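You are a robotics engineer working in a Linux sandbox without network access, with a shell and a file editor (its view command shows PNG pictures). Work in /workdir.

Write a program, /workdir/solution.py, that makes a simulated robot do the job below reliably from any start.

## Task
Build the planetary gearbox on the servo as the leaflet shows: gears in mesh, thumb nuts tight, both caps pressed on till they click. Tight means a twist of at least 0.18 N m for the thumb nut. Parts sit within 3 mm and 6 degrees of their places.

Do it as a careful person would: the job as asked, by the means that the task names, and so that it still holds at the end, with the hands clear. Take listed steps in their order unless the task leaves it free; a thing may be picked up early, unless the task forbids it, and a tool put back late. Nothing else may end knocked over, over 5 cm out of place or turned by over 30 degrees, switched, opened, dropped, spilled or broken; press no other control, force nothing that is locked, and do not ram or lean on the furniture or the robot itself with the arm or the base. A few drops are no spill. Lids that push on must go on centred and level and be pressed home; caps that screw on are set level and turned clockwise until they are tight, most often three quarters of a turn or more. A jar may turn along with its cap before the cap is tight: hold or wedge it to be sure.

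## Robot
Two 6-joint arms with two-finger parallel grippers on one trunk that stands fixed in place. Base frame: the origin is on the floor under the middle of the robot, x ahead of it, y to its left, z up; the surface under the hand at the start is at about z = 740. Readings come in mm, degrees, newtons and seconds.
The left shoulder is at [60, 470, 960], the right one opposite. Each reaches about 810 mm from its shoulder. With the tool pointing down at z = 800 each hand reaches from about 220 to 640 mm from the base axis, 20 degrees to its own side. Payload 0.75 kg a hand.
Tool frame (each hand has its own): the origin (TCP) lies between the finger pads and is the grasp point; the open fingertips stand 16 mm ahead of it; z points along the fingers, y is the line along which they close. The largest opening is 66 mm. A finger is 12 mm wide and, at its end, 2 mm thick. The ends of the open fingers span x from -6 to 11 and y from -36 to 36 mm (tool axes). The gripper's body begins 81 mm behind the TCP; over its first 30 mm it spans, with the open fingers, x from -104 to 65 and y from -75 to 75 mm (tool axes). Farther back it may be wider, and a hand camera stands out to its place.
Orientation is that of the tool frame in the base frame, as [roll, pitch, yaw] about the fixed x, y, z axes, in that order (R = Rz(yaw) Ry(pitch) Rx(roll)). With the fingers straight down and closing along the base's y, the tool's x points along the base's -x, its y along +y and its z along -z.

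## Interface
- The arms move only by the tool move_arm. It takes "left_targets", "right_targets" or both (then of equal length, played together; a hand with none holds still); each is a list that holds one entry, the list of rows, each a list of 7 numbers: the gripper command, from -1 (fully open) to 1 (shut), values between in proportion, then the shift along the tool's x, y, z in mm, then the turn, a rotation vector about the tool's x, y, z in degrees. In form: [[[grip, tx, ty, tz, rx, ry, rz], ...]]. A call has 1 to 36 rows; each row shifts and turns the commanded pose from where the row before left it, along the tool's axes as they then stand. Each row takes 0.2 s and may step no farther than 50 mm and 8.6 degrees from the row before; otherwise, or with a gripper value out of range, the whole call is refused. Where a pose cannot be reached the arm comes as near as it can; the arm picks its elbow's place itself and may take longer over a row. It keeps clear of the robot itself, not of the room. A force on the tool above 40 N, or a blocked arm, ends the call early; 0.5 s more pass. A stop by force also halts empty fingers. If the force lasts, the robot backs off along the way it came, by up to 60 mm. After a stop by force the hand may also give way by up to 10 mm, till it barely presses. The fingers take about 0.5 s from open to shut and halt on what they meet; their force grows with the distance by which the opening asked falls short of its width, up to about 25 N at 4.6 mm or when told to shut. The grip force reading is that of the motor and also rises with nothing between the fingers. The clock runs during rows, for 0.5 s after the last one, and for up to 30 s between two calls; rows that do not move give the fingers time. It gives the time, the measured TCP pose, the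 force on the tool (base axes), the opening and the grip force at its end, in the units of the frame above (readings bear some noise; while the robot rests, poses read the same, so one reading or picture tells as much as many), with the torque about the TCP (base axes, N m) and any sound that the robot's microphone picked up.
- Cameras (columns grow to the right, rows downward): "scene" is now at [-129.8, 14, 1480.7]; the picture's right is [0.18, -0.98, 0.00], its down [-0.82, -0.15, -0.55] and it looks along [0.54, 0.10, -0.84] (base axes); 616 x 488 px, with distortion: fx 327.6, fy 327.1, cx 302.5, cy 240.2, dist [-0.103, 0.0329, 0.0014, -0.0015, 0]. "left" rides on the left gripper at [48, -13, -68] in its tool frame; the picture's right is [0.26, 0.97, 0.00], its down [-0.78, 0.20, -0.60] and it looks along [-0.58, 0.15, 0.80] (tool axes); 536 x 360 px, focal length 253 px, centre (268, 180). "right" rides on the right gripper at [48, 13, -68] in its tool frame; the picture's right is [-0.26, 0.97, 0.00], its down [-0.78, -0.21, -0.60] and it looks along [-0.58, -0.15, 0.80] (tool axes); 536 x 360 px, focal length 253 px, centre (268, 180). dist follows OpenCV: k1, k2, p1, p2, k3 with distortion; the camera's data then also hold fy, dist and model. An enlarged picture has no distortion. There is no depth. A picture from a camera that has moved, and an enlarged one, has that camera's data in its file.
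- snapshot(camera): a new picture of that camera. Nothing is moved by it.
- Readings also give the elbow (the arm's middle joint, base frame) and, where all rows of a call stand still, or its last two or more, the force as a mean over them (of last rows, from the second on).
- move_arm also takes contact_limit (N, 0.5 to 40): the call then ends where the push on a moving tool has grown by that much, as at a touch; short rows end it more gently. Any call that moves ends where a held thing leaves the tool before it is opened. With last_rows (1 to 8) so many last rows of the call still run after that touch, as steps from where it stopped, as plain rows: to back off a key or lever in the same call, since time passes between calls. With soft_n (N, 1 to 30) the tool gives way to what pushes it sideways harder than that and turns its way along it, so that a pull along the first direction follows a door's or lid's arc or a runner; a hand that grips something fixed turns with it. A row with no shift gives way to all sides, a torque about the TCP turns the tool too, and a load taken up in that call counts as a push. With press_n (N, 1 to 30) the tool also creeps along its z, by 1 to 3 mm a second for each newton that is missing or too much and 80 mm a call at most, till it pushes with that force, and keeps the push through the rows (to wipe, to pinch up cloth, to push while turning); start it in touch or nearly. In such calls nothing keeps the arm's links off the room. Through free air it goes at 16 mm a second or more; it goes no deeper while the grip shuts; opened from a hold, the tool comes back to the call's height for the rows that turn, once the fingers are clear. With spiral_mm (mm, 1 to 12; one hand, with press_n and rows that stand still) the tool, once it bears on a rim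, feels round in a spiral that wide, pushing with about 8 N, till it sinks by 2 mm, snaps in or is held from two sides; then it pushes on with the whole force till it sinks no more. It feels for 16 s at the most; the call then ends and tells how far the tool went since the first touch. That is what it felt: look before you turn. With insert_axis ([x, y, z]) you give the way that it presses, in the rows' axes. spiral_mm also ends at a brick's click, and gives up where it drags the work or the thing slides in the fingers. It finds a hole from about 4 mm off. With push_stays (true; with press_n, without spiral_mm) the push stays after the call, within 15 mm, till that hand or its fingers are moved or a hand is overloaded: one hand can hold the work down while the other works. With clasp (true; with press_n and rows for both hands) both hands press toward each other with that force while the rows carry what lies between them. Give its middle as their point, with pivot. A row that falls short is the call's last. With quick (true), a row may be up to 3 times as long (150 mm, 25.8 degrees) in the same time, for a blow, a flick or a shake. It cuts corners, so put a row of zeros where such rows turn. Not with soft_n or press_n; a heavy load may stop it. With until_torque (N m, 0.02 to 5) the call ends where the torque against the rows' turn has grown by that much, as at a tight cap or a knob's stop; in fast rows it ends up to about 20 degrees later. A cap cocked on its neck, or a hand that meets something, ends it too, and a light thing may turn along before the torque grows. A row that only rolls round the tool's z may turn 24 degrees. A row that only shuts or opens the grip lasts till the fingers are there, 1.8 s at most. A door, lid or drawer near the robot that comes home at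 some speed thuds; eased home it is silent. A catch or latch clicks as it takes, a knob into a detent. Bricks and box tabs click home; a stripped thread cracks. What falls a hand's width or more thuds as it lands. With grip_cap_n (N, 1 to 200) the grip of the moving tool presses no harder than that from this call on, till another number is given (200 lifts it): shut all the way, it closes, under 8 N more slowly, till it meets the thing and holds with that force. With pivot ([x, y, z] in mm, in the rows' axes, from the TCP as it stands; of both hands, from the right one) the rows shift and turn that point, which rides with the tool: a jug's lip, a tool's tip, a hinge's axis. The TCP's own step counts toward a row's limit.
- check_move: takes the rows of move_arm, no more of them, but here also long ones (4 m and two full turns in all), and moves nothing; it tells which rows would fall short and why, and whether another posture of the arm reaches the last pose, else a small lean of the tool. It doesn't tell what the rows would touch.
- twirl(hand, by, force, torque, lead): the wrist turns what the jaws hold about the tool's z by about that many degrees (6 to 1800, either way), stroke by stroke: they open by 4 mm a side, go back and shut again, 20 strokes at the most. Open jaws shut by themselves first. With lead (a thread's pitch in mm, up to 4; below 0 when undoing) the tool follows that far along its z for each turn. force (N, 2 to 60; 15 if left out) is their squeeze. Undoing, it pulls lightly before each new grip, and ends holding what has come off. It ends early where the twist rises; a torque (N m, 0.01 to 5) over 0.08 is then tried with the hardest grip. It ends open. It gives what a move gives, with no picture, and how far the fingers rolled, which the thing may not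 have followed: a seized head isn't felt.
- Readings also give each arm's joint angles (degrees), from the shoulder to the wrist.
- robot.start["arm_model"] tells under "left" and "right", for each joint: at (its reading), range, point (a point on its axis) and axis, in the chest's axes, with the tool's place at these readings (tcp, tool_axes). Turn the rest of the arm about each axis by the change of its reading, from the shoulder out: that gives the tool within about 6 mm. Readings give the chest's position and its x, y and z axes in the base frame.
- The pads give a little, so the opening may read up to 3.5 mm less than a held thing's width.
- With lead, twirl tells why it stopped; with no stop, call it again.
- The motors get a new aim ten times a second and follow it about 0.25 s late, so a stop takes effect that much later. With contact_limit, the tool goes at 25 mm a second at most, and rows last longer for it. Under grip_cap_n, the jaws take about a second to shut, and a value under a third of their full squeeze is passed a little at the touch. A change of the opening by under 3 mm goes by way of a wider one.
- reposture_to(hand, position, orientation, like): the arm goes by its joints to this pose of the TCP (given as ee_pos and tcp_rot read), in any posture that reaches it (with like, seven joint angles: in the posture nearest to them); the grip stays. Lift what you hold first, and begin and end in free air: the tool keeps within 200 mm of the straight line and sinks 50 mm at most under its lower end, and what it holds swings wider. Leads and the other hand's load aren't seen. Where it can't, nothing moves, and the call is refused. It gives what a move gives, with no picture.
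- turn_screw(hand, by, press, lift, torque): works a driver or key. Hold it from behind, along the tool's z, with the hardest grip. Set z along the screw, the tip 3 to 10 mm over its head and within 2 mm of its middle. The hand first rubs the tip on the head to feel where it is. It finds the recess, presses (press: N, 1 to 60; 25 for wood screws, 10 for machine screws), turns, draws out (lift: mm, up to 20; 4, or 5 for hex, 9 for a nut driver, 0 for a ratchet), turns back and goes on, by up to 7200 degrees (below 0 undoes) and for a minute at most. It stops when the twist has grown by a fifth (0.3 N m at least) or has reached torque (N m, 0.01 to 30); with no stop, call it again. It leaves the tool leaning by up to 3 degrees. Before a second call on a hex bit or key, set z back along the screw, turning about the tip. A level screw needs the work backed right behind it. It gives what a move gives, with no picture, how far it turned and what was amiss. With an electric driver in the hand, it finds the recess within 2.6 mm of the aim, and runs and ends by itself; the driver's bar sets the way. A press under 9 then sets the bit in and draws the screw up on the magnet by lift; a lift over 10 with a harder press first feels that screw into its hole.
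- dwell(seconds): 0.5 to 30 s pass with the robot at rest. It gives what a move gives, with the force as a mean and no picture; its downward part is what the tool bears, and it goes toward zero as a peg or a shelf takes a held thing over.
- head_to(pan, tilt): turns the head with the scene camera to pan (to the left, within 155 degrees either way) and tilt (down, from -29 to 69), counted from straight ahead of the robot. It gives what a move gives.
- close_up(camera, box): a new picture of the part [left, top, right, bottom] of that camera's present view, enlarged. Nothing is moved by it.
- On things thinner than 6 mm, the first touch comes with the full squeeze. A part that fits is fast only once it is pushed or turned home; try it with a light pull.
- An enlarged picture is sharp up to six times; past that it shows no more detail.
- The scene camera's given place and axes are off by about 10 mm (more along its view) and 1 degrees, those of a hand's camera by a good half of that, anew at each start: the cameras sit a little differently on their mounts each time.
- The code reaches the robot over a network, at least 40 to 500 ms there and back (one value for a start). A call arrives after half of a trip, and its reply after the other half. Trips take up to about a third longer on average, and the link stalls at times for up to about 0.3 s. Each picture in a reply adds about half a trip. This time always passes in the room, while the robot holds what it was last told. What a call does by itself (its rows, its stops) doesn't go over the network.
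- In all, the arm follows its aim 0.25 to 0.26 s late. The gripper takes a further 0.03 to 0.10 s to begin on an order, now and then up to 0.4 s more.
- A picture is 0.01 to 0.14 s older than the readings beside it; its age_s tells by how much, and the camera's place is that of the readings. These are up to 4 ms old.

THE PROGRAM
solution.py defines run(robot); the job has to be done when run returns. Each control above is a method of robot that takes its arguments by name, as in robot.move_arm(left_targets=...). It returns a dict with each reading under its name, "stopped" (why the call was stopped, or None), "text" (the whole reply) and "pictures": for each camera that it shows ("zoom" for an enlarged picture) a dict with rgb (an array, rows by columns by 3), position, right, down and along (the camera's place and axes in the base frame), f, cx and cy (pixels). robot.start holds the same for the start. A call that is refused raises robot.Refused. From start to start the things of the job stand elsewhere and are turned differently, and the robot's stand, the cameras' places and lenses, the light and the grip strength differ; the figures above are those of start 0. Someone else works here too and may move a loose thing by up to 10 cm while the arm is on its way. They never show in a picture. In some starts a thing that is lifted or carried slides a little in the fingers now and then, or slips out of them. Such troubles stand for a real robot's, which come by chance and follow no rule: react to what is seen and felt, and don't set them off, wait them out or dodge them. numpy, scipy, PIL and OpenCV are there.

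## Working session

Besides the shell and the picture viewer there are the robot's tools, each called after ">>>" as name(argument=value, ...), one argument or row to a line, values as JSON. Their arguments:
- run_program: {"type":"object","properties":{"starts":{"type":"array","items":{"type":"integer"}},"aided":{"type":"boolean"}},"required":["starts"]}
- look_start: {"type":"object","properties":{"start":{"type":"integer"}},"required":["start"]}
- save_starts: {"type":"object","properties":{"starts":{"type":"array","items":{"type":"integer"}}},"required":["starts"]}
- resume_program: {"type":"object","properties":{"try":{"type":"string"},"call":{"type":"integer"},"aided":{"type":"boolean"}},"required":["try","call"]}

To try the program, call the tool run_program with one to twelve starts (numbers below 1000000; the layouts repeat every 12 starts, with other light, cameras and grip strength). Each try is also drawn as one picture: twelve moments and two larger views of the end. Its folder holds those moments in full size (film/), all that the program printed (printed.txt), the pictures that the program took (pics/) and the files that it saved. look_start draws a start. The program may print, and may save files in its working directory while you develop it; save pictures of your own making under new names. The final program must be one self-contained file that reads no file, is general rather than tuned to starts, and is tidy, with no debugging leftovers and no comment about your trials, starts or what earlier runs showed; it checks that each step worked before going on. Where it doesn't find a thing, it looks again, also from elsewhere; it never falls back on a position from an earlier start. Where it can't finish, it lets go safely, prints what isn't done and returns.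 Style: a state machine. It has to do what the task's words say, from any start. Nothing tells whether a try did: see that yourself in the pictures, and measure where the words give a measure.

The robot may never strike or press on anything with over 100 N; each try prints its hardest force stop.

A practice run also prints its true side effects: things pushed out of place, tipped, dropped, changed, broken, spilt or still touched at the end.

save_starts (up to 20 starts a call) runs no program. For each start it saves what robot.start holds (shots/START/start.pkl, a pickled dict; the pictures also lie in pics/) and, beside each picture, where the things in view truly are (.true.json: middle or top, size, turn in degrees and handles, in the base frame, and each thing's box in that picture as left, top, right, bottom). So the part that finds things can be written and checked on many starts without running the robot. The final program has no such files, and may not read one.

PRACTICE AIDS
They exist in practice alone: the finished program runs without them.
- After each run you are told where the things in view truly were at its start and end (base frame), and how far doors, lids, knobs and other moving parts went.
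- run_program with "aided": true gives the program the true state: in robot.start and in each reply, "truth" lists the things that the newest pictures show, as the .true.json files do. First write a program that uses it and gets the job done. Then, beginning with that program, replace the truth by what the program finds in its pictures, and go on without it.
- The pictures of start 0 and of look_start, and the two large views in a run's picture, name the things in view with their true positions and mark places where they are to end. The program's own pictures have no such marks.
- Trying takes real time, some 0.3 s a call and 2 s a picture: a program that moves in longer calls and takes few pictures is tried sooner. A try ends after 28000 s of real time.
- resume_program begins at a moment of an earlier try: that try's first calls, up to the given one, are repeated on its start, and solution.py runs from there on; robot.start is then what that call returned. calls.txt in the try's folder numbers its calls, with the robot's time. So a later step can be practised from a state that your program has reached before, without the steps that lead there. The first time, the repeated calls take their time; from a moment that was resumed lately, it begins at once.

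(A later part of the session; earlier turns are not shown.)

```bash
cd /workdir/dev; cat src/80_cell.py
```

```text
# ---------------------------------------------------------------- seeing and handling parts

HEAD_PAN, HEAD_TILT = 10, 50
PARKS = {"left": np.array([330.0, 480.0, 1000.0]), "right": np.array([330.0, -400.0, 1000.0])}
TILES = [(x, y) for x in (350, 620) for y in (380, 100, -180)]


class Load:
    """A part in a hand, with its pose in the tool's frame."""

    def __init__(self, kind, pose, width):
        self.kind, self.pose, self.width = kind, pose, width


class Cell:
    """The robot, what it knows of the scene, and the steps that move loose parts about."""

    def __init__(self, robot):
        self.robot = robot
        self.arms = self.left, self.right = Arm(robot, "left"), Arm(robot, "right")
        self.scene = Camera(robot, "scene", robot.start["pictures"]["scene"])
        self.eye = self.servo = self.bench = self.lost = None
        self.mounted, self.parts, self.ghosts, self.reserved = [], [], [], []

    def missing(self, kind):
        """How many parts of a kind are not yet on the servo."""
        return kind.count - sum(other is kind for other, _ in self.mounted)

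    def likeliest(self, kind):
        """The surest sightings of a kind, no more than there can be loose parts of it."""
        return sorted((part for part in self.parts if part.kind is kind), key=lambda part: -part.score)[:self.missing(kind)]

    def aboard(self, part):
        """Whether a loose part lies on the servo."""
        return part.apart(self.servo[:3, 3]) < SERVO_RADIUS + 5 and part.middle[2] > self.servo[2, 3] + PLATE_TOP

    def clutter(self, without=None):
        return [post for part in self.parts if part is not without for post in bulk(part)]

    def space(self, without=None):
        return Space(self.bench, servo_bulk(self.servo) + self.clutter(without))

    def space_round(self, part):
        """What a hand must keep clear of to take a part."""
        return Space(self.bench, servo_pieces(self.servo, self.mounted) + self.clutter(part)) if self.aboard(part) else self.space(part)

    # getting to know the scene

    def calibrate(self):
        """Finds the servo, then the errors of cameras and joints from pictures of it and of the fingers."""
        fingers = {}
        for arm in self.arms:
            arm.synchronise()
            sights = []
            for width in (26, OPEN_WIDTH):
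                arm.jaws(width)
                view = arm.camera.look(arm.mount, (0, 0, -6), 14 + 0.3 * width)
                sights.insert(0, (view, Fingers(arm.width)))
            fingers[arm] = fit_fingers(sights, arm.mount)
            log("fingers", fingers[arm].score)  #D
            arm.move(arm.stance(PARKS[arm.side]))
        self.robot.head_to(pan=HEAD_PAN, tilt=HEAD_TILT)
        self.eye = camera_pose(self.robot.snapshot(camera="scene")["pictures"]["scene"])
        shape = servo_shape()
        view, close, fit = self.find_servo(TABLE_HEIGHT + BOARD_THICKNESS, 20)
        servo = self.eye @ fit.pose
        self.scene.grey = view.grey = plate_colour(close, servo)
        calibration = Calibration(self.arms, self.eye, frame(servo[:3, 3], rot("z", bearing(servo[:3, 0]))), fit)
        for arm in self.arms:
            calibration.add_fingers(arm, fingers[arm])
        calibration.solve()
        for arm in self.arms:
            greys = []
            for pose in viewpoints(arm, calibration.servo[:3, 3] + (0, 0, 55), 7 if arm is self.left else 5):
                arm.move(pose)
                near = arm.look(calibration.servo[:3, 3] + (0, 0, 55), 125)
                seen = [inv(near.eye) @ calibration.servo @ frame(axes=rot("z", yaw)) for yaw in (-4, 0, 4)]
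                fit = fit_servo(near, [near.eye @ scaled(pose, factor) for pose in seen for factor in (0.95, 1, 1.05)],
                                shape, doubt([30, 30, 30, 5, 5, 5]), 45)
                log("view", fit.score, fit.share)  #D
                if fit.score > 0.36:
                    calibration.add_servo(arm, arm.joints, fit)
                    greys.append(plate_colour(near, near.eye @ fit.pose))
            arm.camera.grey = np.median(greys, axis=0)
            arm.move(arm.stance(PARKS[arm.side]))
        misses = calibration.solve()
        log("calibration", misses.round(1), calibration.values[12:], calibration.servo[:3, 3])  #D
        self.eye = view.eye = calibration.eye
        self.servo = calibration.servo
        self.bench = Bench(view, self.servo)

    def find_servo(self, height, slack):
        """Searches the bench for the servo with the scene camera. Returns a wide view, a close one and the fit in that."""
        shape = servo_shape(self.mounted)
        view = self.scene.look(self.eye, (480, 100, height), 400)
        seeds = [frame((x, y, height), rot("z", yaw)) for x in (400, 520, 640) for y in range(-120, 361, 120) for yaw in range(0, 120, 20)]
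        servo = self.eye @ fit_servo(view, seeds, shape, doubt([40, 40, 0.4 * slack, 1, 1, 15]), 80).pose
        close = self.scene.look(self.eye, servo[:3, 3] + (0, 0, 45), 120)
        fit = fit_servo(close, [servo @ frame(axes=rot("z", yaw)) for yaw in range(-60, 60, 6)], shape,
                        doubt([40, 40, slack, 0.1 * slack, 0.1 * slack, 10]), 15)
        log("find servo", fit.score, fit.share, (self.eye @ fit.pose)[:3, 3], bearing((self.eye @ fit.pose)[:3, 0]))  #D
        if fit.score < 0.3:
            raise Trouble("the servo is not to be seen")
        return view, close, fit

    def track_servo(self):
        """Notes where the servo stands, if it has been moved."""
        view = self.scene.look(self.eye, self.servo[:3, 3] + (0, 0, 45), 120)
        self.servo[2, 3] = self.bench.top
        fit = fit_servo(view, [self.servo], servo_shape(self.mounted), doubt([5, 5, 2, 0.5, 0.5, 3]), 5)
        log("track servo", fit.score, fit.share, gap(self.servo, self.eye @ fit.pose))  #D
        if fit.score < 0.45 or norm(gap(self.servo, self.eye @ fit.pose)[:2]) > 5:
            servo = self.eye @ self.find_servo(self.bench.top, 2)[2].pose
            yaw = bearing(self.servo[:3, 0]) + wrap(bearing(servo[:3, 0]) - bearing(self.servo[:3, 0]), 120)
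            self.servo = frame((*servo[:2, 3], self.bench.top), rot("z", yaw))

    def park(self, arm):
        if norm(arm.tool[:3, 3] - PARKS[arm.side]) > 40:
            self.travel(arm, arm.stance(PARKS[arm.side]))

    def servo_hull(self):
        top = max([PLATE_TOP] + [z + kind.height for kind, (_, _, z) in self.mounted])
        return place(self.servo, drum((67, 0), (SERVO_RADIUS, 38), (SERVO_RADIUS, top)))

    def mask_servo(self, view):
        view.blank(place(inv(view.eye), self.servo_hull()), 2)

    def survey(self):
        """Looks over the whole bench for loose parts; those that the servo hides are kept in mind."""
        for arm in self.arms:
            self.park(arm)
        self.track_servo()
        self.bench.track(self.scene.look(self.eye, (480, 100, self.bench.top), 400), 8, 50)
        found = []
        for x, y in TILES:
            view = self.scene.look(self.eye, (x, y, self.bench.top), 170)
            self.mask_servo(view)
            found += [part for kind in KINDS if self.missing(kind) for part in spot_parts(view, kind, self.bench)]
        found = sift(self.discount(found), self.eye[:3, 3], 0.2)
        shade = cv2.convexHull(view.pixels(self.servo_hull()).astype(np.float32))
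        for old in self.parts:
            again = [part for part in found if part.kind is old.kind and part.apart(old.middle) < 18]
            hidden_by_servo = cv2.pointPolygonTest(shade, view.pixels(old.middle[None])[0].tolist(), True) > -8
            if old.inspected if again else hidden_by_servo:
                found = [part for part in found if part not in again] + [old]
        self.parts = found
        log("survey", *["%s%s %.2f;" % (p.kind.name[:7], p.middle.round(), p.score) for p in self.parts])  #D

    def discount(self, parts):
        """Lowers the score of parts that a closer look has failed to find before."""
        for part in parts:
            part.score *= 0.6 ** sum(ghost.kind is part.kind and ghost.apart(part.middle) < 12 for ghost in self.ghosts)
        return parts

    def mask_mounted(self, view, kind):
        for point in [point for other, point in self.mounted if other is kind]:
            for piece in kind.pieces:
                view.blank(place(inv(view.eye) @ self.servo @ frame(point), piece), 1)

    def hunt(self, kind):
        """Looks from two sides for a part that has fallen on the servo."""
        arm, found = self.left, []
        levels = np.arange(PLATE_TOP, self.servo_hull()[:, 2].max() - self.servo[2, 3] + 10, 16) + min(kind.radius, kind.height) / 2
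        middles = place(self.servo, [(*polar(radius, angle), level) for level in levels
                                     for radius, angle in [(0, 0)] + [(48, angle) for angle in range(0, 360, 60)]])
        for roll in (-75, 75):
            self.travel(arm, arm.within_reach(arm.stance(place(self.servo, (0, 0, 185)), 0, roll) @ frame((25, 0, 0))))
            self.see_servo(arm, (0, 0, 60), 5)
            view = arm.look(place(self.servo, (0, 0, 60)), 85)
            self.mask_mounted(view, kind)
            found.append(fit_fallen(view, kind, middles, 30))
            shot("hunt", view, [(kind.shape, inv(view.eye) @ found[-1].pose)], kind=kind.name, servo=self.servo, mounted=[(k.name, p) for k, p in self.mounted], truth=truth())  #D
            log("hunt", found[-1].score, found[-1].evidence, found[-1].middle, lean(found[-1].pose), truth(kind.name))  #D
        best = max(self.discount(found), key=lambda part: part.score)
        if best.score > 0.42 and self.aboard(best):
            self.parts = [part for part in self.parts if not self.aboard(part)] + [best]

    def sweep(self, kind):
        """Looks for a part from elsewhere, with the hands' cameras. Tells whether one was found."""
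        behind = self.servo[:3, 3] + (110, 0, 0)
        for point in [behind] + [np.array([x, y, self.bench.top]) for x in (320, 500, 660) for y in (420, 220, 20, -180)]:
            arm = min(self.arms, key=lambda arm: arm.distance(point))
            stand = point + np.r_[polar(-max(90, arm.distance(point) - 560), bearing(point - arm.shoulder)), 190]
            self.travel(arm, arm.stance(stand, 10))
            view = arm.look()
            self.mask_servo(view)
            known = [part for part in self.parts if part.kind is not kind]
            found = [part for part in sift(known + self.discount(spot_parts(view, kind, self.bench, True)), view.eye[:3, 3], 0.35) if part.kind is kind]
            shot("sweep", view, [(kind.shape, inv(view.eye) @ part.pose) for part in found])  #D
            if found:
                self.parts += found
                return True
        return False

    # moving about

    def outline(self, arm):
        """The points of a hand and its load, in the tool's frame."""
        points = hand_points(arm.width)
        return np.vstack([points, place(arm.held.pose, arm.held.kind.hull)]) if arm.held else points

    def travel(self, arm, goal):
        other = self.right if arm is self.left else self.left
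        if norm(goal[:3, 3] - PARKS[arm.side]) > 1:
            self.park(other)
        arm.synchronise()
        stops = way(arm, arm.tool, goal, self.space(), self.outline(arm))
        if stops is None:
            raise Trouble("there is no clear way for the hand")
        arm.move(*stops, step=30 if arm.held else 45)

    def withdraw(self, arm):
        """Lifts a hand clear of things, and notes whether its load is still there."""
        if arm.held and abs(arm.width - arm.held.width) > 6:
            arm.held, self.lost = None, arm.held.kind
        if not arm.held and arm.width < OPEN_WIDTH - 10:
            arm.jaws(arm.width + 8)
        arm.relax()
        low = place(arm.tool, self.outline(arm))[:, 2].min()
        top = self.bench.top + (112 if norm(arm.tool[:2, 3] - self.servo[:2, 3]) < 100 else 45)
        if low < top:
            arm.move(arm.within_reach(raised(arm.tool, top - low)), step=8)

    def inspect(self, arm, part):
        """Looks at a part from close by and notes its pose. Tells whether it is there."""
        kind = part.kind
        view = arm.look(part.middle, kind.radius + 28)
        known = part.pose if part.inspected or self.aboard(part) else None
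        if self.aboard(part):
            self.mask_mounted(view, kind)
            seen = fit_fallen(view, kind, [part.middle], 12, known)
        else:
            self.mask_servo(view)
            seen = fit_part(view, kind, view.pixels(part.middle[None])[0], self.bench, 20, True, known)
        if kind is SLEEVE and lean(seen.pose) > 60 and seen.pose[:3, 2] @ part.pose[:3, 2] < 0:
            seen.pose = seen.overturned
        shot("part", view, [(kind.shape, inv(view.eye) @ seen.pose)], kind=kind.name, prior=part.pose, known=known, truth=truth(kind.name))  #D
        log("inspect", kind.name, seen.score, "moved", seen.middle - part.middle, "lean", lean(seen.pose), "z", seen.pose[2, 3] - self.bench.top, *[t for t in truth(kind.name) if seen.apart(np.array(t[1])) < 25])  #D
        if seen.score > 0.38:
            part.pose = seen.pose if lean(seen.pose) > 3 else levelled(seen.pose)
            part.score, part.inspected = seen.score, True
        return seen.score > 0.38

    def pick(self, grasp):
        """Takes a part and lifts it."""
        arm, part = grasp.arm, grasp.part
        part.pose = grasp.part_pose
        arm.grip = 1 - 2 * grasp.opening / OPEN_WIDTH
        self.travel(arm, grasp.backed(HOVER))
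        if not self.inspect(arm, part):
            self.parts.remove(part)
            self.ghosts.append(part)
            raise Trouble(f"the {part.kind.name} is not where it was seen")
        planned, grasp = grasp, Grasp(arm, part, grasp.yaw, grasp.tilt)
        change = gap(planned.pose, grasp.pose)
        crowded = self.space_round(part).crowding(grasp.pose, hand_points(grasp.opening)) > planned.cost + 20
        if norm(change[:3]) > 6 or norm(change[3:]) > 6 or crowded or not arm.reaches(grasp.pose, -2) or grasp.waist != planned.waist:
            raise Rethink(f"the {part.kind.name} lies otherwise than it seemed")
        self.close_on(grasp)
        self.parts.remove(part)
        arm.move(arm.within_reach(grasp.backed(HOVER)), step=12)

    def close_on(self, grasp):
        """Goes down over a part and grips it."""
        arm, part = grasp.arm, grasp.part
        depth = place(part.pose, part.kind.hull)[:, 2].max() - place(grasp.pose, FINGERTIP)[2]
        above = arm.within_reach(grasp.backed(depth + 7))
        arm.move(above)
        arm.settle(above, 2, 3)
        arm.move(grasp.pose, step=5, ease=2)
        arm.settle(grasp.pose, 1.0 if part.kind is NUT else 1.4, 1.0)
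        arm.jaws(0)
        log("gripped", arm.width, arm.reply[arm.side + "_grasp_force"], gap(grasp.pose, arm.tool))  #D
        if not -6 < arm.width - grasp.waist < 2:
            arm.jaws(grasp.opening)
            part.inspected = False
            raise Trouble(f"the fingers missed the {part.kind.name}")
        pose = inv(arm.tool) @ part.pose
        pose[1, 3] = (inv(grasp.pose) @ part.pose)[1, 3]
        arm.held = Load(part.kind, pose, arm.width)

    def see_load(self, arm):
        """Measures how the held part sits in the fingers."""
        load = arm.held
        kind = load.kind
        view = arm.look(place(arm.tool @ load.pose, (0, 0, kind.height / 2)), kind.radius + 14)
        grip = frame(place(inv(load.pose), (0, 0, 12)), load.pose[:3, :3].T)
        prior = inv(arm.mount) @ load.pose
        if kind is RING:
            spread, slides = doubt([1.5, 0.5, 0.7, 0.7, 2, 2], grip), [0]
        else:
            spread, slides = doubt([2, 0.5, 2, 1, 3, 3], grip), [-3, 0, 3]
        fit = search(view, kind.shape, [prior @ frame((0, 0, slide)) for slide in slides], spread, 6)[0]
        if fit.score < 0.62:
            slips = [grip @ nudge([0, 0, slide, 0, swing, 0]) @ inv(grip) for slide in range(-3, 13, 3) for swing in range(-40, 41, 8)]
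            fit = max(fit, search(view, kind.shape, [prior @ slip for slip in slips], spread, 10, 6)[0], key=lambda fit: fit.evidence)
        shot("load", view, [(kind.shape, fit.pose)], kind=kind.name, prior=prior, mount=arm.mount, width=arm.width)  #D
        log("load", fit.score, fit.share, "shift", carry_over(inv(grip)) @ gap(prior, fit.pose), "pose", (arm.mount @ fit.pose)[:3, 2:].T.ravel())  #D
        if fit.score < 0.4:
            raise Trouble(f"the {kind.name} does not show in the fingers")
        load.pose = arm.mount @ fit.pose

    def see_servo(self, arm, point, slack=3.0):
        """Measures the servo's pose as this hand's camera sees it near a point of it."""
        view = arm.look(place(self.servo, np.multiply(point, [0.5, 0.5, 0]) + [0, 0, 60]), 70)
        for piece in arm.held.kind.pieces if arm.held else ():
            view.blank(place(inv(arm.mount) @ arm.held.pose, piece))
        self.servo[2, 3] = self.bench.top
        shape, spread = servo_shape(self.mounted), doubt([slack, slack, 1, 0.4, 0.4, slack / 2], frame(point))
        fit = fit_servo(view, [self.servo], shape, spread, 2 * slack)
        if fit.score < 0.5:
            turned = [self.servo @ frame(axes=rot("z", yaw)) for yaw in range(-24, 25, 4)]
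            fit = max(fit, fit_servo(view, turned, shape, 4 * spread, 25), key=lambda fit: fit.evidence)
        shot("servo", view, [(shape, fit.pose)], prior=self.servo, mounted=[(k.name, p) for k, p in self.mounted])  #D
        log("servo", fit.score, fit.share, "shift", carry_over(frame(-np.array(point))) @ gap(self.servo, view.eye @ fit.pose))  #D
        if fit.score < 0.32:
            raise Trouble("the servo is not where it was")
        self.servo = levelled(view.eye @ fit.pose @ frame(point)) @ frame(-np.array(point))

    def spots(self, part):
        """Level places in the left arm's reach where a part could stand, and the room that other parts leave there."""
        radius = part.kind.radius + 6 * (lean(part.pose) > OVERTURNED)
        grid = np.array([(x, y, 0.0) for x in range(230, 640, 12) for y in range(-120, 461, 12)])
        grid[:, 2], inland = self.bench.level(grid), self.bench.inland(grid)
        reach = norm(grid[:, :2] - self.left.shoulder[:2], axis=1)
        keep = ((inland > radius + 8) | (inland < -radius - 10)) & (self.bench.clear(grid) > 18 + radius / 2)
        keep &= (reach > 260) & (reach < 562)
        for centre, width in [(self.servo[:3, 3], SERVO_RADIUS + 22)] + self.reserved:
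            keep &= norm(grid[:, :2] - centre[:2], axis=1) > width + max(radius, 14) + 4
        grid = grid[keep]
        rooms = [norm(grid[:, :2] - other.middle[:2], axis=1) - other.kind.radius - radius for other in self.parts if other is not part]
        return grid, np.array(rooms + [np.full(len(grid), 99.0)])

    def landing(self, arm, part, grip, start):
        """The cost and the tool's pose for standing a part, held at the pose `grip`, in a free place; or None."""
        space, (spots, rooms) = self.space(part), self.spots(part)
        spots, room = spots[rooms.min(axis=0) > 10], rooms.min(axis=0)[rooms.min(axis=0) > 10]
        costs = 0.02 * norm(spots - start[:3, 3], axis=1) + 0.25 * np.maximum(36 - room, 0)
        points, roll, foot = hand_points(part.kind.waist + 12), arm.solve(start)[5], footing(part.kind, grip)
        laid, chosen, found = release(part.kind, grip) >= 90, [], []
        for k in np.argsort(costs):
            if len(chosen) < 24 and arm.distance(spots[k]) < 720 and all(norm(spots[k] - spot) > 30 for spot in chosen):
                poses = [frame(spots[k], rot("z", yaw)) @ inv(foot) for yaw in range(0, 360, 15)]
                poses = [(max(awkwardness(arm, pose), awkwardness(arm, backed(pose, HOVER))), pose) for pose in poses]
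                poses = [(cost + costs[k] + space.crowding(pose, points) + 0.01 * abs(arm.solve(pose)[5] - roll)
                          + (0.6 * righting(self.left, Part(part.kind, pose @ grip), space) if laid else 0), pose)
                         for cost, pose in poses if cost < np.inf]
                found += poses
                chosen += [spots[k]] * bool(poses)
        points = np.vstack([points, place(grip, part.kind.hull)])
        for cost, pose in sorted(found, key=lambda option: option[0])[:30]:
            if cost < WORST_GRASP and way(arm, start, backed(pose, 24), space, points):
                return cost, pose
        return None

    def plan_ferry(self, part):
        """The best grasp, of either arm, with which a part can be stood in a free place."""
        space, best = self.space_round(part), None
        options = [grasp for arm in self.arms for grasp in grasps(arm, part, space)]
        tried = []
        for grasp in sorted(options, key=lambda grasp: grasp.cost):
            if best and grasp.cost + 6 > best[0] or tried.count((grasp.arm, grasp.tilt)) > 1:
                continue
            tried.append((grasp.arm, grasp.tilt))
            landing = self.landing(grasp.arm, part, grasp.grip, grasp.backed(HOVER))
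            if landing and (not best or grasp.cost + landing[0] < best[0]):
                best = grasp.cost + landing[0], grasp
        return best

    def hindrances(self, part):
        """The loose parts that bar the most promising grasp of a part, and whether the servo does; None if there is no grasp."""
        spaces = [(other, Space(self.bench, bulk(other))) for other in self.parts if other is not part]
        servo, options = Space(self.bench, [] if self.aboard(part) else servo_bulk(self.servo)), []
        for grasp in [grasp for arm in self.arms for grasp in grasps(arm, part, Space(self.bench, []))[:80]]:
            points = grasp.sweep()
            others, barred = [other for other, space in spaces if space.gap_to_things(points) < 5], servo.gap_to_things(points) < 5
            if others or barred:
                options.append((grasp.cost + 12 * len(others) + 30 * barred, others, barred))
        return min(options, key=lambda option: option[0])[1:] if options else None

    def put_down(self, arm):
        """Stands the held part in a free place."""
        load = arm.held
        part = Part(load.kind, arm.tool @ load.pose)
        landing = self.landing(arm, part, load.pose, arm.tool)
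        if not landing:
            raise Trouble(f"there is no place for the {load.kind.name}")
        spot = landing[1] @ footing(load.kind, load.pose)
        log("landing", landing[0], spot[:3, 3], arm.solve(landing[1]))  #D
        self.travel(arm, backed(landing[1], 24))
        self.see_load(arm)
        foot = footing(load.kind, load.pose)
        goal = frame(spot[:3, 3], levelled(arm.tool @ foot)[:3, :3]) @ inv(foot)
        if norm(gap(landing[1], goal)[3:]) > 8:
            raise Rethink(f"the {load.kind.name} has shifted in the fingers")
        arm.move(raised(goal, 6))
        arm.settle(raised(goal, 6), 3, 2, 2)
        arm.move(raised(goal, -2), step=2)
        log("put down", gap(goal, arm.tool), arm.force)  #D
        part.pose = raised(arm.tool, spot[2, 3] - (arm.tool @ foot)[2, 3]) @ load.pose
        if release(load.kind, load.pose) < 90:
            part.pose = frame(spot[:3, 3], rot("z", bearing(part.pose[:3, 0])))
        arm.jaws(load.width + 13)
        arm.held = None
        self.parts.append(part)
        arm.move(arm.within_reach(backed(arm.tool, HOVER)), step=15)
```

```bash
cd /workdir/dev; cat src/85_fit.py
```

```text
# ---------------------------------------------------------------- working on the servo

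class Seat:
    """Where a part belongs in the servo's frame, and the height of its foot at which it meets what it goes on."""

    def __init__(self, kind, radius, angle, height, entry):
        self.kind, self.radius, self.angle, self.height, self.entry = kind, radius, angle, height, entry

    def point(self, height=None):
        return np.r_[polar(self.radius, self.angle), self.height if height is None else height]


NUT_PITCH, THREAD_START, ROLL_RANGE = 1.0, 84.5, 160.0
TIGHT, IDLE_TWIST = 0.18, 0.03    # N m: what a nut must bear, and what the wrist reads when it turns freely
PINS, STUDS = (0, 120, 240), (60, 180, 300)
SEATS = ([Seat(RING, 0, 0, PLATE_TOP, CARRIER_TOP)]
         + [Seat(BUSH, PIN_CIRCLE, angle, CARRIER_TOP, PIN_TOP) for angle in PINS]
         + [Seat(PLANET, PIN_CIRCLE, angle, 49.5, PIN_TOP) for angle in PINS]
         + [Seat(SUN, 0, 0, 49.3, SHAFT_TOP), Seat(MAGNET, 0, 0, 80.5, SHAFT_TOP)]
         + [Seat(SLEEVE, STUD_CIRCLE, angle, PLATE_TOP, STUD_TOP) for angle in STUDS]
         + [Seat(COVER, 0, 0, 74.0, STUD_TOP)]
         + [Seat(NUT, STUD_CIRCLE, angle, 78.5, STUD_TOP) for angle in STUDS]
         + [Seat(ENCODER, 0, 0, 85.5, 95.4)])


class Fitter(Cell):
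    """The steps that move the servo and put parts on it."""

    def stud_reach(self, centre):
        """How far the left arm must reach for the farthest stud, with the servo at a place."""
        return max(self.left.distance(centre + self.servo[:3, :3] @ np.r_[polar(STUD_CIRCLE, angle), 0]) for angle in STUDS)

    def lane(self, goal):
        """The discs (centre, radius) that must be free of parts for the servo to slide to a goal and be worked on."""
        return [(point, SERVO_RADIUS - 4) for point in np.linspace(self.servo[:3, 3], goal, 5)[1:]] + [(goal, SERVO_RADIUS + 18)]

    def in_the_way(self, discs):
        return [part for kind in KINDS for part in self.likeliest(kind)
                if any(part.apart(centre) < radius + max(kind.radius, 14) for centre, radius in discs)]

    def clearance(self, part, places):
        """How far the hand can stay from the servo's axis when it takes a part, for some places of the servo."""
        space = Space(self.bench, self.clutter(part))
        options = [grasp for arm in self.arms for grasp in grasps(arm, part, space)]
        sweeps = [grasp.sweep() for grasp in options if grasp.cost < 15 + min(option.cost for option in options)]
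        lows = [points[points[:, 2] < self.bench.top + 98, :2] for points in sweeps]
        return np.max([cdist(places[:, :2], low).min(axis=1) for low in lows] or [np.full(len(places), np.inf)], axis=0)

    def far_parts(self):
        """The parts that only a leaning hand reaches, and which the servo may therefore stand in the way of."""
        return [part for kind in KINDS for part in self.likeliest(kind) if min(arm.distance(part.middle) for arm in self.arms) > 560]

    def working_place(self, cramped=None):
        """A place on the board where the left hand reaches all studs from straight above, and the servo bars no part."""
        foot = self.servo[:3, 3]
        goals = [foot + np.r_[polar(length, angle), 0] for length in range(12, 200, 5) for angle in range(0, 360, 5)]
        goals = np.array([goal for goal in goals if self.bench.inland(goal) > 58 and 470 < self.stud_reach(goal) < 574])
        if not len(goals):
            raise Trouble("the servo has no place within reach")
        costs = norm(goals - foot, axis=1)
        costs += [sum(15 + part.kind.radius for part in self.in_the_way(self.lane(goal))) for goal in goals]
        if cramped:
            costs += 300 * (((goals - foot) @ (cramped.middle - foot) > 0) & (cramped.apart(foot) < 130))
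        unseen = [Part(SLEEVE, frame(foot + np.r_[polar(108, bearing(foot - self.eye[:3, 3]) + angle), 0])) for angle in (-20, 15)]
        for part in self.far_parts() + [cramped] * 2 * bool(cramped) + unseen * (not self.shifts and not self.mounted):
            costs += 5 * np.clip(100 - self.clearance(part, goals), 0, 40)
        return goals[np.argmin(costs)]

    def brace_board(self, arm):
        """Presses the board down with the shut fingers, so that it stays where it is."""
        space, points = self.space(), hand_points(0)
        spots = place(self.bench.board, [(x, y, 12) for x in range(-320, 321, 20) for y in range(-320, 321, 20)])
        poses = [arm.stance(spot, tilt) for spot in spots[self.bench.inland(spots) > 20] for tilt in (0, 15)]
        pose = min((pose for pose in poses if arm.reaches(raised(pose, HOVER), 6)),
                   key=lambda pose: 0.05 * arm.distance(pose[:3, 3]) - min(space.gap_to_things(place(pose, points)), 30))
        arm.grip = 1
        self.travel(arm, raised(pose, 20))
        arm.move(raised(pose, -5), step=4)
        log("brace", pose[:3, 3], arm.tool[:3, 3], arm.force)  #D

    def shift_servo(self, goal, with_board=False):
        """Slides the servo to a new place by the stoutest post in its middle: over the board, or with it."""
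        height, waist = (98, COVER.waist) if not self.missing(COVER) else (87, SUN.waist) if not self.missing(SUN) else (82, 8)
        lift = 0 if with_board or waist == SUN.waist else 4
        arm, helper = self.left, self.right
        arm.grip = 1 - 2 * (waist + 16) / OPEN_WIDTH
        tilt = 15 if max(arm.distance(goal), arm.distance(self.servo[:3, 3])) > 555 else 0
        self.travel(arm, backed(arm.stance(place(self.servo, (0, 0, height)), tilt), 50))
        self.see_servo(arm, (0, 0, height))
        if not with_board:
            self.brace_board(helper)
        grip = arm.stance(place(self.servo, (0, 0, height)), tilt)
        arm.move(backed(grip, 32))
        arm.settle(backed(grip, 32), 2, 2, 2)
        arm.move(grip, step=8)
        arm.jaws(0)
        start, run = arm.tool, np.r_[goal[:2] - self.servo[:2, 3], 0]
        aim = moved = np.zeros(3)
        while norm(run - moved) > 6 and norm(aim - moved) < 36:
            more = (run - moved) * (1 + 4 / norm(run - moved))
            more *= min(1, 14 / norm(more)) if aim.any() else 1
            path = [arm.solve(frame(aim + more * share + (0, 0, lift)) @ start) for share in np.linspace(0, 1, int(norm(more) / 4) + 2)[1:]]
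            free = arm.follow(path, still=2)
            aim, moved = aim + more, (arm.tool[:3, 3] - start[:3, 3]) * (1, 1, 0)
            log("drag", run, aim, moved, arm.force)  #D
            if not free:
                break
        log("shifted", run, moved, arm.force, truth("servo"), truth("ring"))  #D
        arm.relax()
        self.servo = frame(moved) @ self.servo
        arm.jaws(waist + 16)
        arm.move(backed(arm.tool, 50), step=15)
        if not with_board:
            helper.move(raised(helper.tool, 40), step=15)
        self.see_servo(arm, (0, 0, height), 8)

    def tool_at(self, arm, seat, yaw, height):
        """The tool's pose that holds the part's foot at a height over its seat, with the camera on the side `yaw`."""
        load = arm.held
        spin = yaw - bearing(inv(load.pose)[:3, 0])
        spin = 120 * round(spin / 120) if load.kind is COVER else spin
        return self.servo @ frame(seat.point(height), rot("z", spin)) @ inv(load.pose)

    def best_yaw(self, arm, seat):
        """The side on which the camera sees the seat well and the fingers pass between the posts."""
        def cost(yaw):
            pose = self.tool_at(arm, seat, yaw, seat.entry + 12)
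            if seat.kind is RING:
                fault = abs(abs(wrap(bearing((inv(self.servo) @ pose)[:3, 3]), 120)) - 37)
            elif seat.kind is NUT:
                fault = 0.05 * abs(wrap(yaw - seat.angle)) + 0.2 * max(0, 80 - arm.solve(pose)[5])
            else:
                fault = 0.2 * abs(wrap(yaw - seat.angle - 180 * (seat.kind is not SLEEVE)) if seat.radius else wrap(yaw, 60))
            return fault + awkwardness(arm, pose)
        return min(range(-180, 180, 5), key=cost)

    def foot(self, arm):
        """Where the held part's foot is, in the servo's frame."""
        return (inv(self.servo) @ arm.tool @ arm.held.pose)[:3, 3]

    def line_up(self, arm, seat):
        """Brings the held part just over its post. Returns the side of the camera."""
        yaw = self.best_yaw(arm, seat)
        clear = max(seat.entry, SHAFT_TOP if seat.kind is RING else 0)
        self.travel(arm, self.tool_at(arm, seat, yaw, clear + (30 if seat.kind is NUT else 16)))
        self.see_load(arm)
        self.see_servo(arm, seat.point(seat.entry))
        for height in sorted({clear + 4, seat.entry + 4}, reverse=True):
            over = self.tool_at(arm, seat, yaw, height)
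            arm.move(over, step=5, ease=2)
            arm.settle(over, 0.8 if height == seat.entry + 4 else 2, 1.8)
        return yaw

    def lower(self, arm, seat, yaw, height, stir=0.0, twist=0.0):
        """Lowers the held part toward a height, then stirs it by so many mm and twists it by so many degrees."""
        start = self.foot(arm)[2]
        poses = [self.tool_at(arm, seat, yaw, z) for z in np.linspace(start, height, int(abs(start - height) / 2) + 2)[1:]]
        for angle in range(30, 721, 30) if stir else ():
            swell = min(angle, 720 - angle, 180) / 180
            poses.append(frame((*polar(stir * swell, angle), 0))
                         @ self.tool_at(arm, seat, yaw + twist * np.sin(np.radians(angle / 2)), height))
        if not arm.follow([arm.solve(pose) for pose in poses], still=2):
            raise Trouble(f"the {seat.kind.name} met something hard")
        log("lower", seat.kind.name, height, stir, "foot", self.foot(arm) - seat.point(0), "lean", lean(arm.tool @ arm.held.pose), arm.force, arm.width)  #D

    def work_down(self, arm, seat, yaw):
        """Lowers the held part by light pushes, and wiggles it where it sticks, till it is down or will go no farther."""
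        stuck = 0
        for _ in range(24):
            before = self.foot(arm)[2]
            if before < seat.height + (1.7 if stuck else 0.5) or arm.clicked or stuck > 3:
                return
            aim = max(before - (6 if stuck else 9), seat.height - 3.5)
            self.lower(arm, seat, yaw, aim, 1.2 * stuck, 8 * stuck * (seat.kind in (PLANET, SUN)))
            stuck = stuck + 1 if self.foot(arm)[2] > aim + 2.5 and (not stuck or self.foot(arm)[2] > before - 2) else 0

    def let_go(self, arm, width):
        arm.jaws(width + 8)
        arm.held = None
        arm.move(arm.within_reach(raised(arm.tool, 40)), step=10)

    def retake(self, arm, seat, height):
        """Grips a part that has stayed at a height on its post, with the hand turned as it is."""
        part = Part(seat.kind, self.servo @ frame(seat.point(height)))
        grasp = Grasp(arm, part, bearing((arm.tool[:3, :3] @ FINGERS_DOWN)[:, 0]), 0)
        arm.jaws(grasp.opening)
        self.close_on(grasp)

    def press_cap(self, arm, seat, height):
        """Pushes a cap home with the shut fingertips, ever harder till it clicks."""
        touch = arm.stance(place(self.servo, seat.point(height + seat.kind.height)) + FINGERTIP) @ frame((-3, 0, 0))
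        arm.grip = 1
        self.travel(arm, raised(touch, 22))
        arm.move(raised(touch, 4), step=6)
        arm.settle(raised(touch, 4), 1.2, 2)
        arm.move(raised(touch, -2), step=2)
        for newtons in range(8, 33, 6):
            if not arm.press(newtons) or arm.clicked:
                break
            log("press", newtons, arm.force, gap(touch, arm.tool))  #D
        arm.relax()
        arm.move(arm.within_reach(raised(touch, 34)), step=10)

    def regrip_nut(self, arm, seat, height, roll):
        """Lets go of the nut on its stud, rolls the hand back to a joint angle and grips it anew, centred by a look."""
        arm.relax()
        arm.jaws(NUT.waist + 10)
        arm.held = None
        arm.roll(arm.joints[5] - roll)
        prior = self.servo @ frame(seat.point(height))
        view = arm.look(place(prior, (0, 0, 7)), 35)
        fit = search(view, NUT.shape, [inv(view.eye) @ prior], doubt([4, 4, 0.6, 0.3, 0.3, 1]), 6)[0]
        shot("nut", view, [(NUT.shape, fit.pose)])  #D
        nut = (view.eye @ fit.pose)[:3, 3]
        log("nut", height, fit.score, nut - prior[:3, 3], truth("servo"), [t for t in truth("nut") if norm(np.subtract(t[1], nut)) < 25])  #D
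        if fit.score < 0.4:
            raise Trouble("the thumb nut does not show on its stud")
        self.servo = frame((nut - prior[:3, 3]) * (1, 1, 0)) @ self.servo
        level = rot("z", bearing((arm.tool[:3, :3] @ FINGERS_DOWN)[:, 0])) @ FINGERS_DOWN
        arm.settle(frame(nut + FINGERTIP + (0, 0, 4), level) @ frame((-0.4, 0, 0)), 1.0, 1.3, 4)
        arm.jaws(0)
        if abs(arm.width - NUT.waist) > 5:
            raise Trouble("the fingers missed the thumb nut")

    def stroke(self, arm, seat, height):
        """Turns the gripped nut as far as the wrist goes. Returns its new height and whether it ran freely."""
        start = arm.joints[5]
        free = arm.roll(start + ROLL_RANGE, 24 if height > seat.height + 1.4 else 10, until_torque=0.12)
        log("stroke", free, start - arm.joints[5], arm.twist, arm.force, arm.width, self.foot(arm) if arm.held else "")  #D
        return max(height - NUT_PITCH * (start - arm.joints[5]) / 360, seat.height), free

    def start_nut(self, arm, seat, yaw, stir):
        """Presses the held nut on its stud and turns it. Returns its height, or None if a light pull lifts it off again."""
        self.lower(arm, seat, yaw, seat.entry - 3, stir)
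        arm.press(4)
        log("pressed", self.foot(arm) - seat.point(0), arm.force)  #D
        height, _ = self.stroke(arm, seat, THREAD_START)
        arm.relax()
        start = arm.tool
        arm.follow([arm.solve(raised(start, rise)) for rise in (2, 4, 6, 7)], still=2, stride=9)
        log("pulled", arm.tool[:3, 3] - start[:3, 3], arm.force)  #D
        return height if arm.tool[2, 3] - start[2, 3] < 4.8 else None

    def run_down(self, arm, seat, height):
        """Turns the nut down its stud, stroke by stroke. Tells whether it met its seat."""
        for _ in range(10):
            self.regrip_nut(arm, seat, height, ROLL_RANGE)
            height, free = self.stroke(arm, seat, height)
            if not free and height < seat.height + 1.5:
                return True
        return False

    def tighten(self, arm, seat):
        """Twists the seated nut with the hardest grip till the fingers slip. Returns the twist that it bore."""
        twists = []
        for roll in (20, 100, -60, 60):
            self.regrip_nut(arm, seat, seat.height, roll)
            readings = []
            for _ in range(3):
                if arm.roll(11, 3) and abs(arm.width - NUT.waist) < 5:
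                    readings.append(-arm.twist - IDLE_TWIST)
                else:
                    break
            twists.append(np.median(readings or [0]))
            log("tighten", np.array(readings), arm.force, arm.width)  #D
            if len(twists) > 1 and max(twists) > TIGHT:
                break
        arm.relax()
        return max(twists)

    def see_seated(self, arm, seat):
        """How far over its seat the part shows on its post, or None where it does not show there."""
        self.see_servo(arm, seat.point())
        kind = seat.kind
        view = arm.look(place(self.servo, seat.point(seat.height + kind.height / 2)), kind.radius + 20)
        solids = [(x - seat.point()[0], y - seat.point()[1], radius, bottom, top)
                  for x, y, radius, bottom, top in servo_shape(self.mounted).solids]
        fits = []
        for height in [seat.height] if kind is RING else np.arange(seat.height - 1.5, seat.entry + 2, 1.5):
            shape = Shape(kind.bodies, [(x, y, r, low - height, high - height) for x, y, r, low, high in solids], kind.shape.spacing)
            prior = inv(view.eye) @ self.servo @ frame(seat.point(height))
            fits.append(search(view, shape, [prior], doubt([6, 6, 2, 3, 3, 1]), 10)[0] if kind is RING else
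                        refine([(view, shape)], prior, prior, doubt([0.4, 0.4, 1.5, 0.7, 0.7, 0.5]), (3, 2, 1.5, 1)))
        fit = max(fits, key=lambda fit: fit.evidence)
        offset = (inv(self.servo) @ view.eye @ fit.pose)[:3, 3] - seat.point()
        shot("seated", view, [(shape, fit.pose)], kind=kind.name, servo=self.servo)  #D
        log("seated", kind.name, fit.score, fit.evidence, likeness(view, kind, fit.pose), offset, lean(view.eye @ fit.pose))  #D
        return offset[2] if fit.score > 0.43 and norm(offset[:2]) < 2.2 and lean(view.eye @ fit.pose) < 2.8 else None
```

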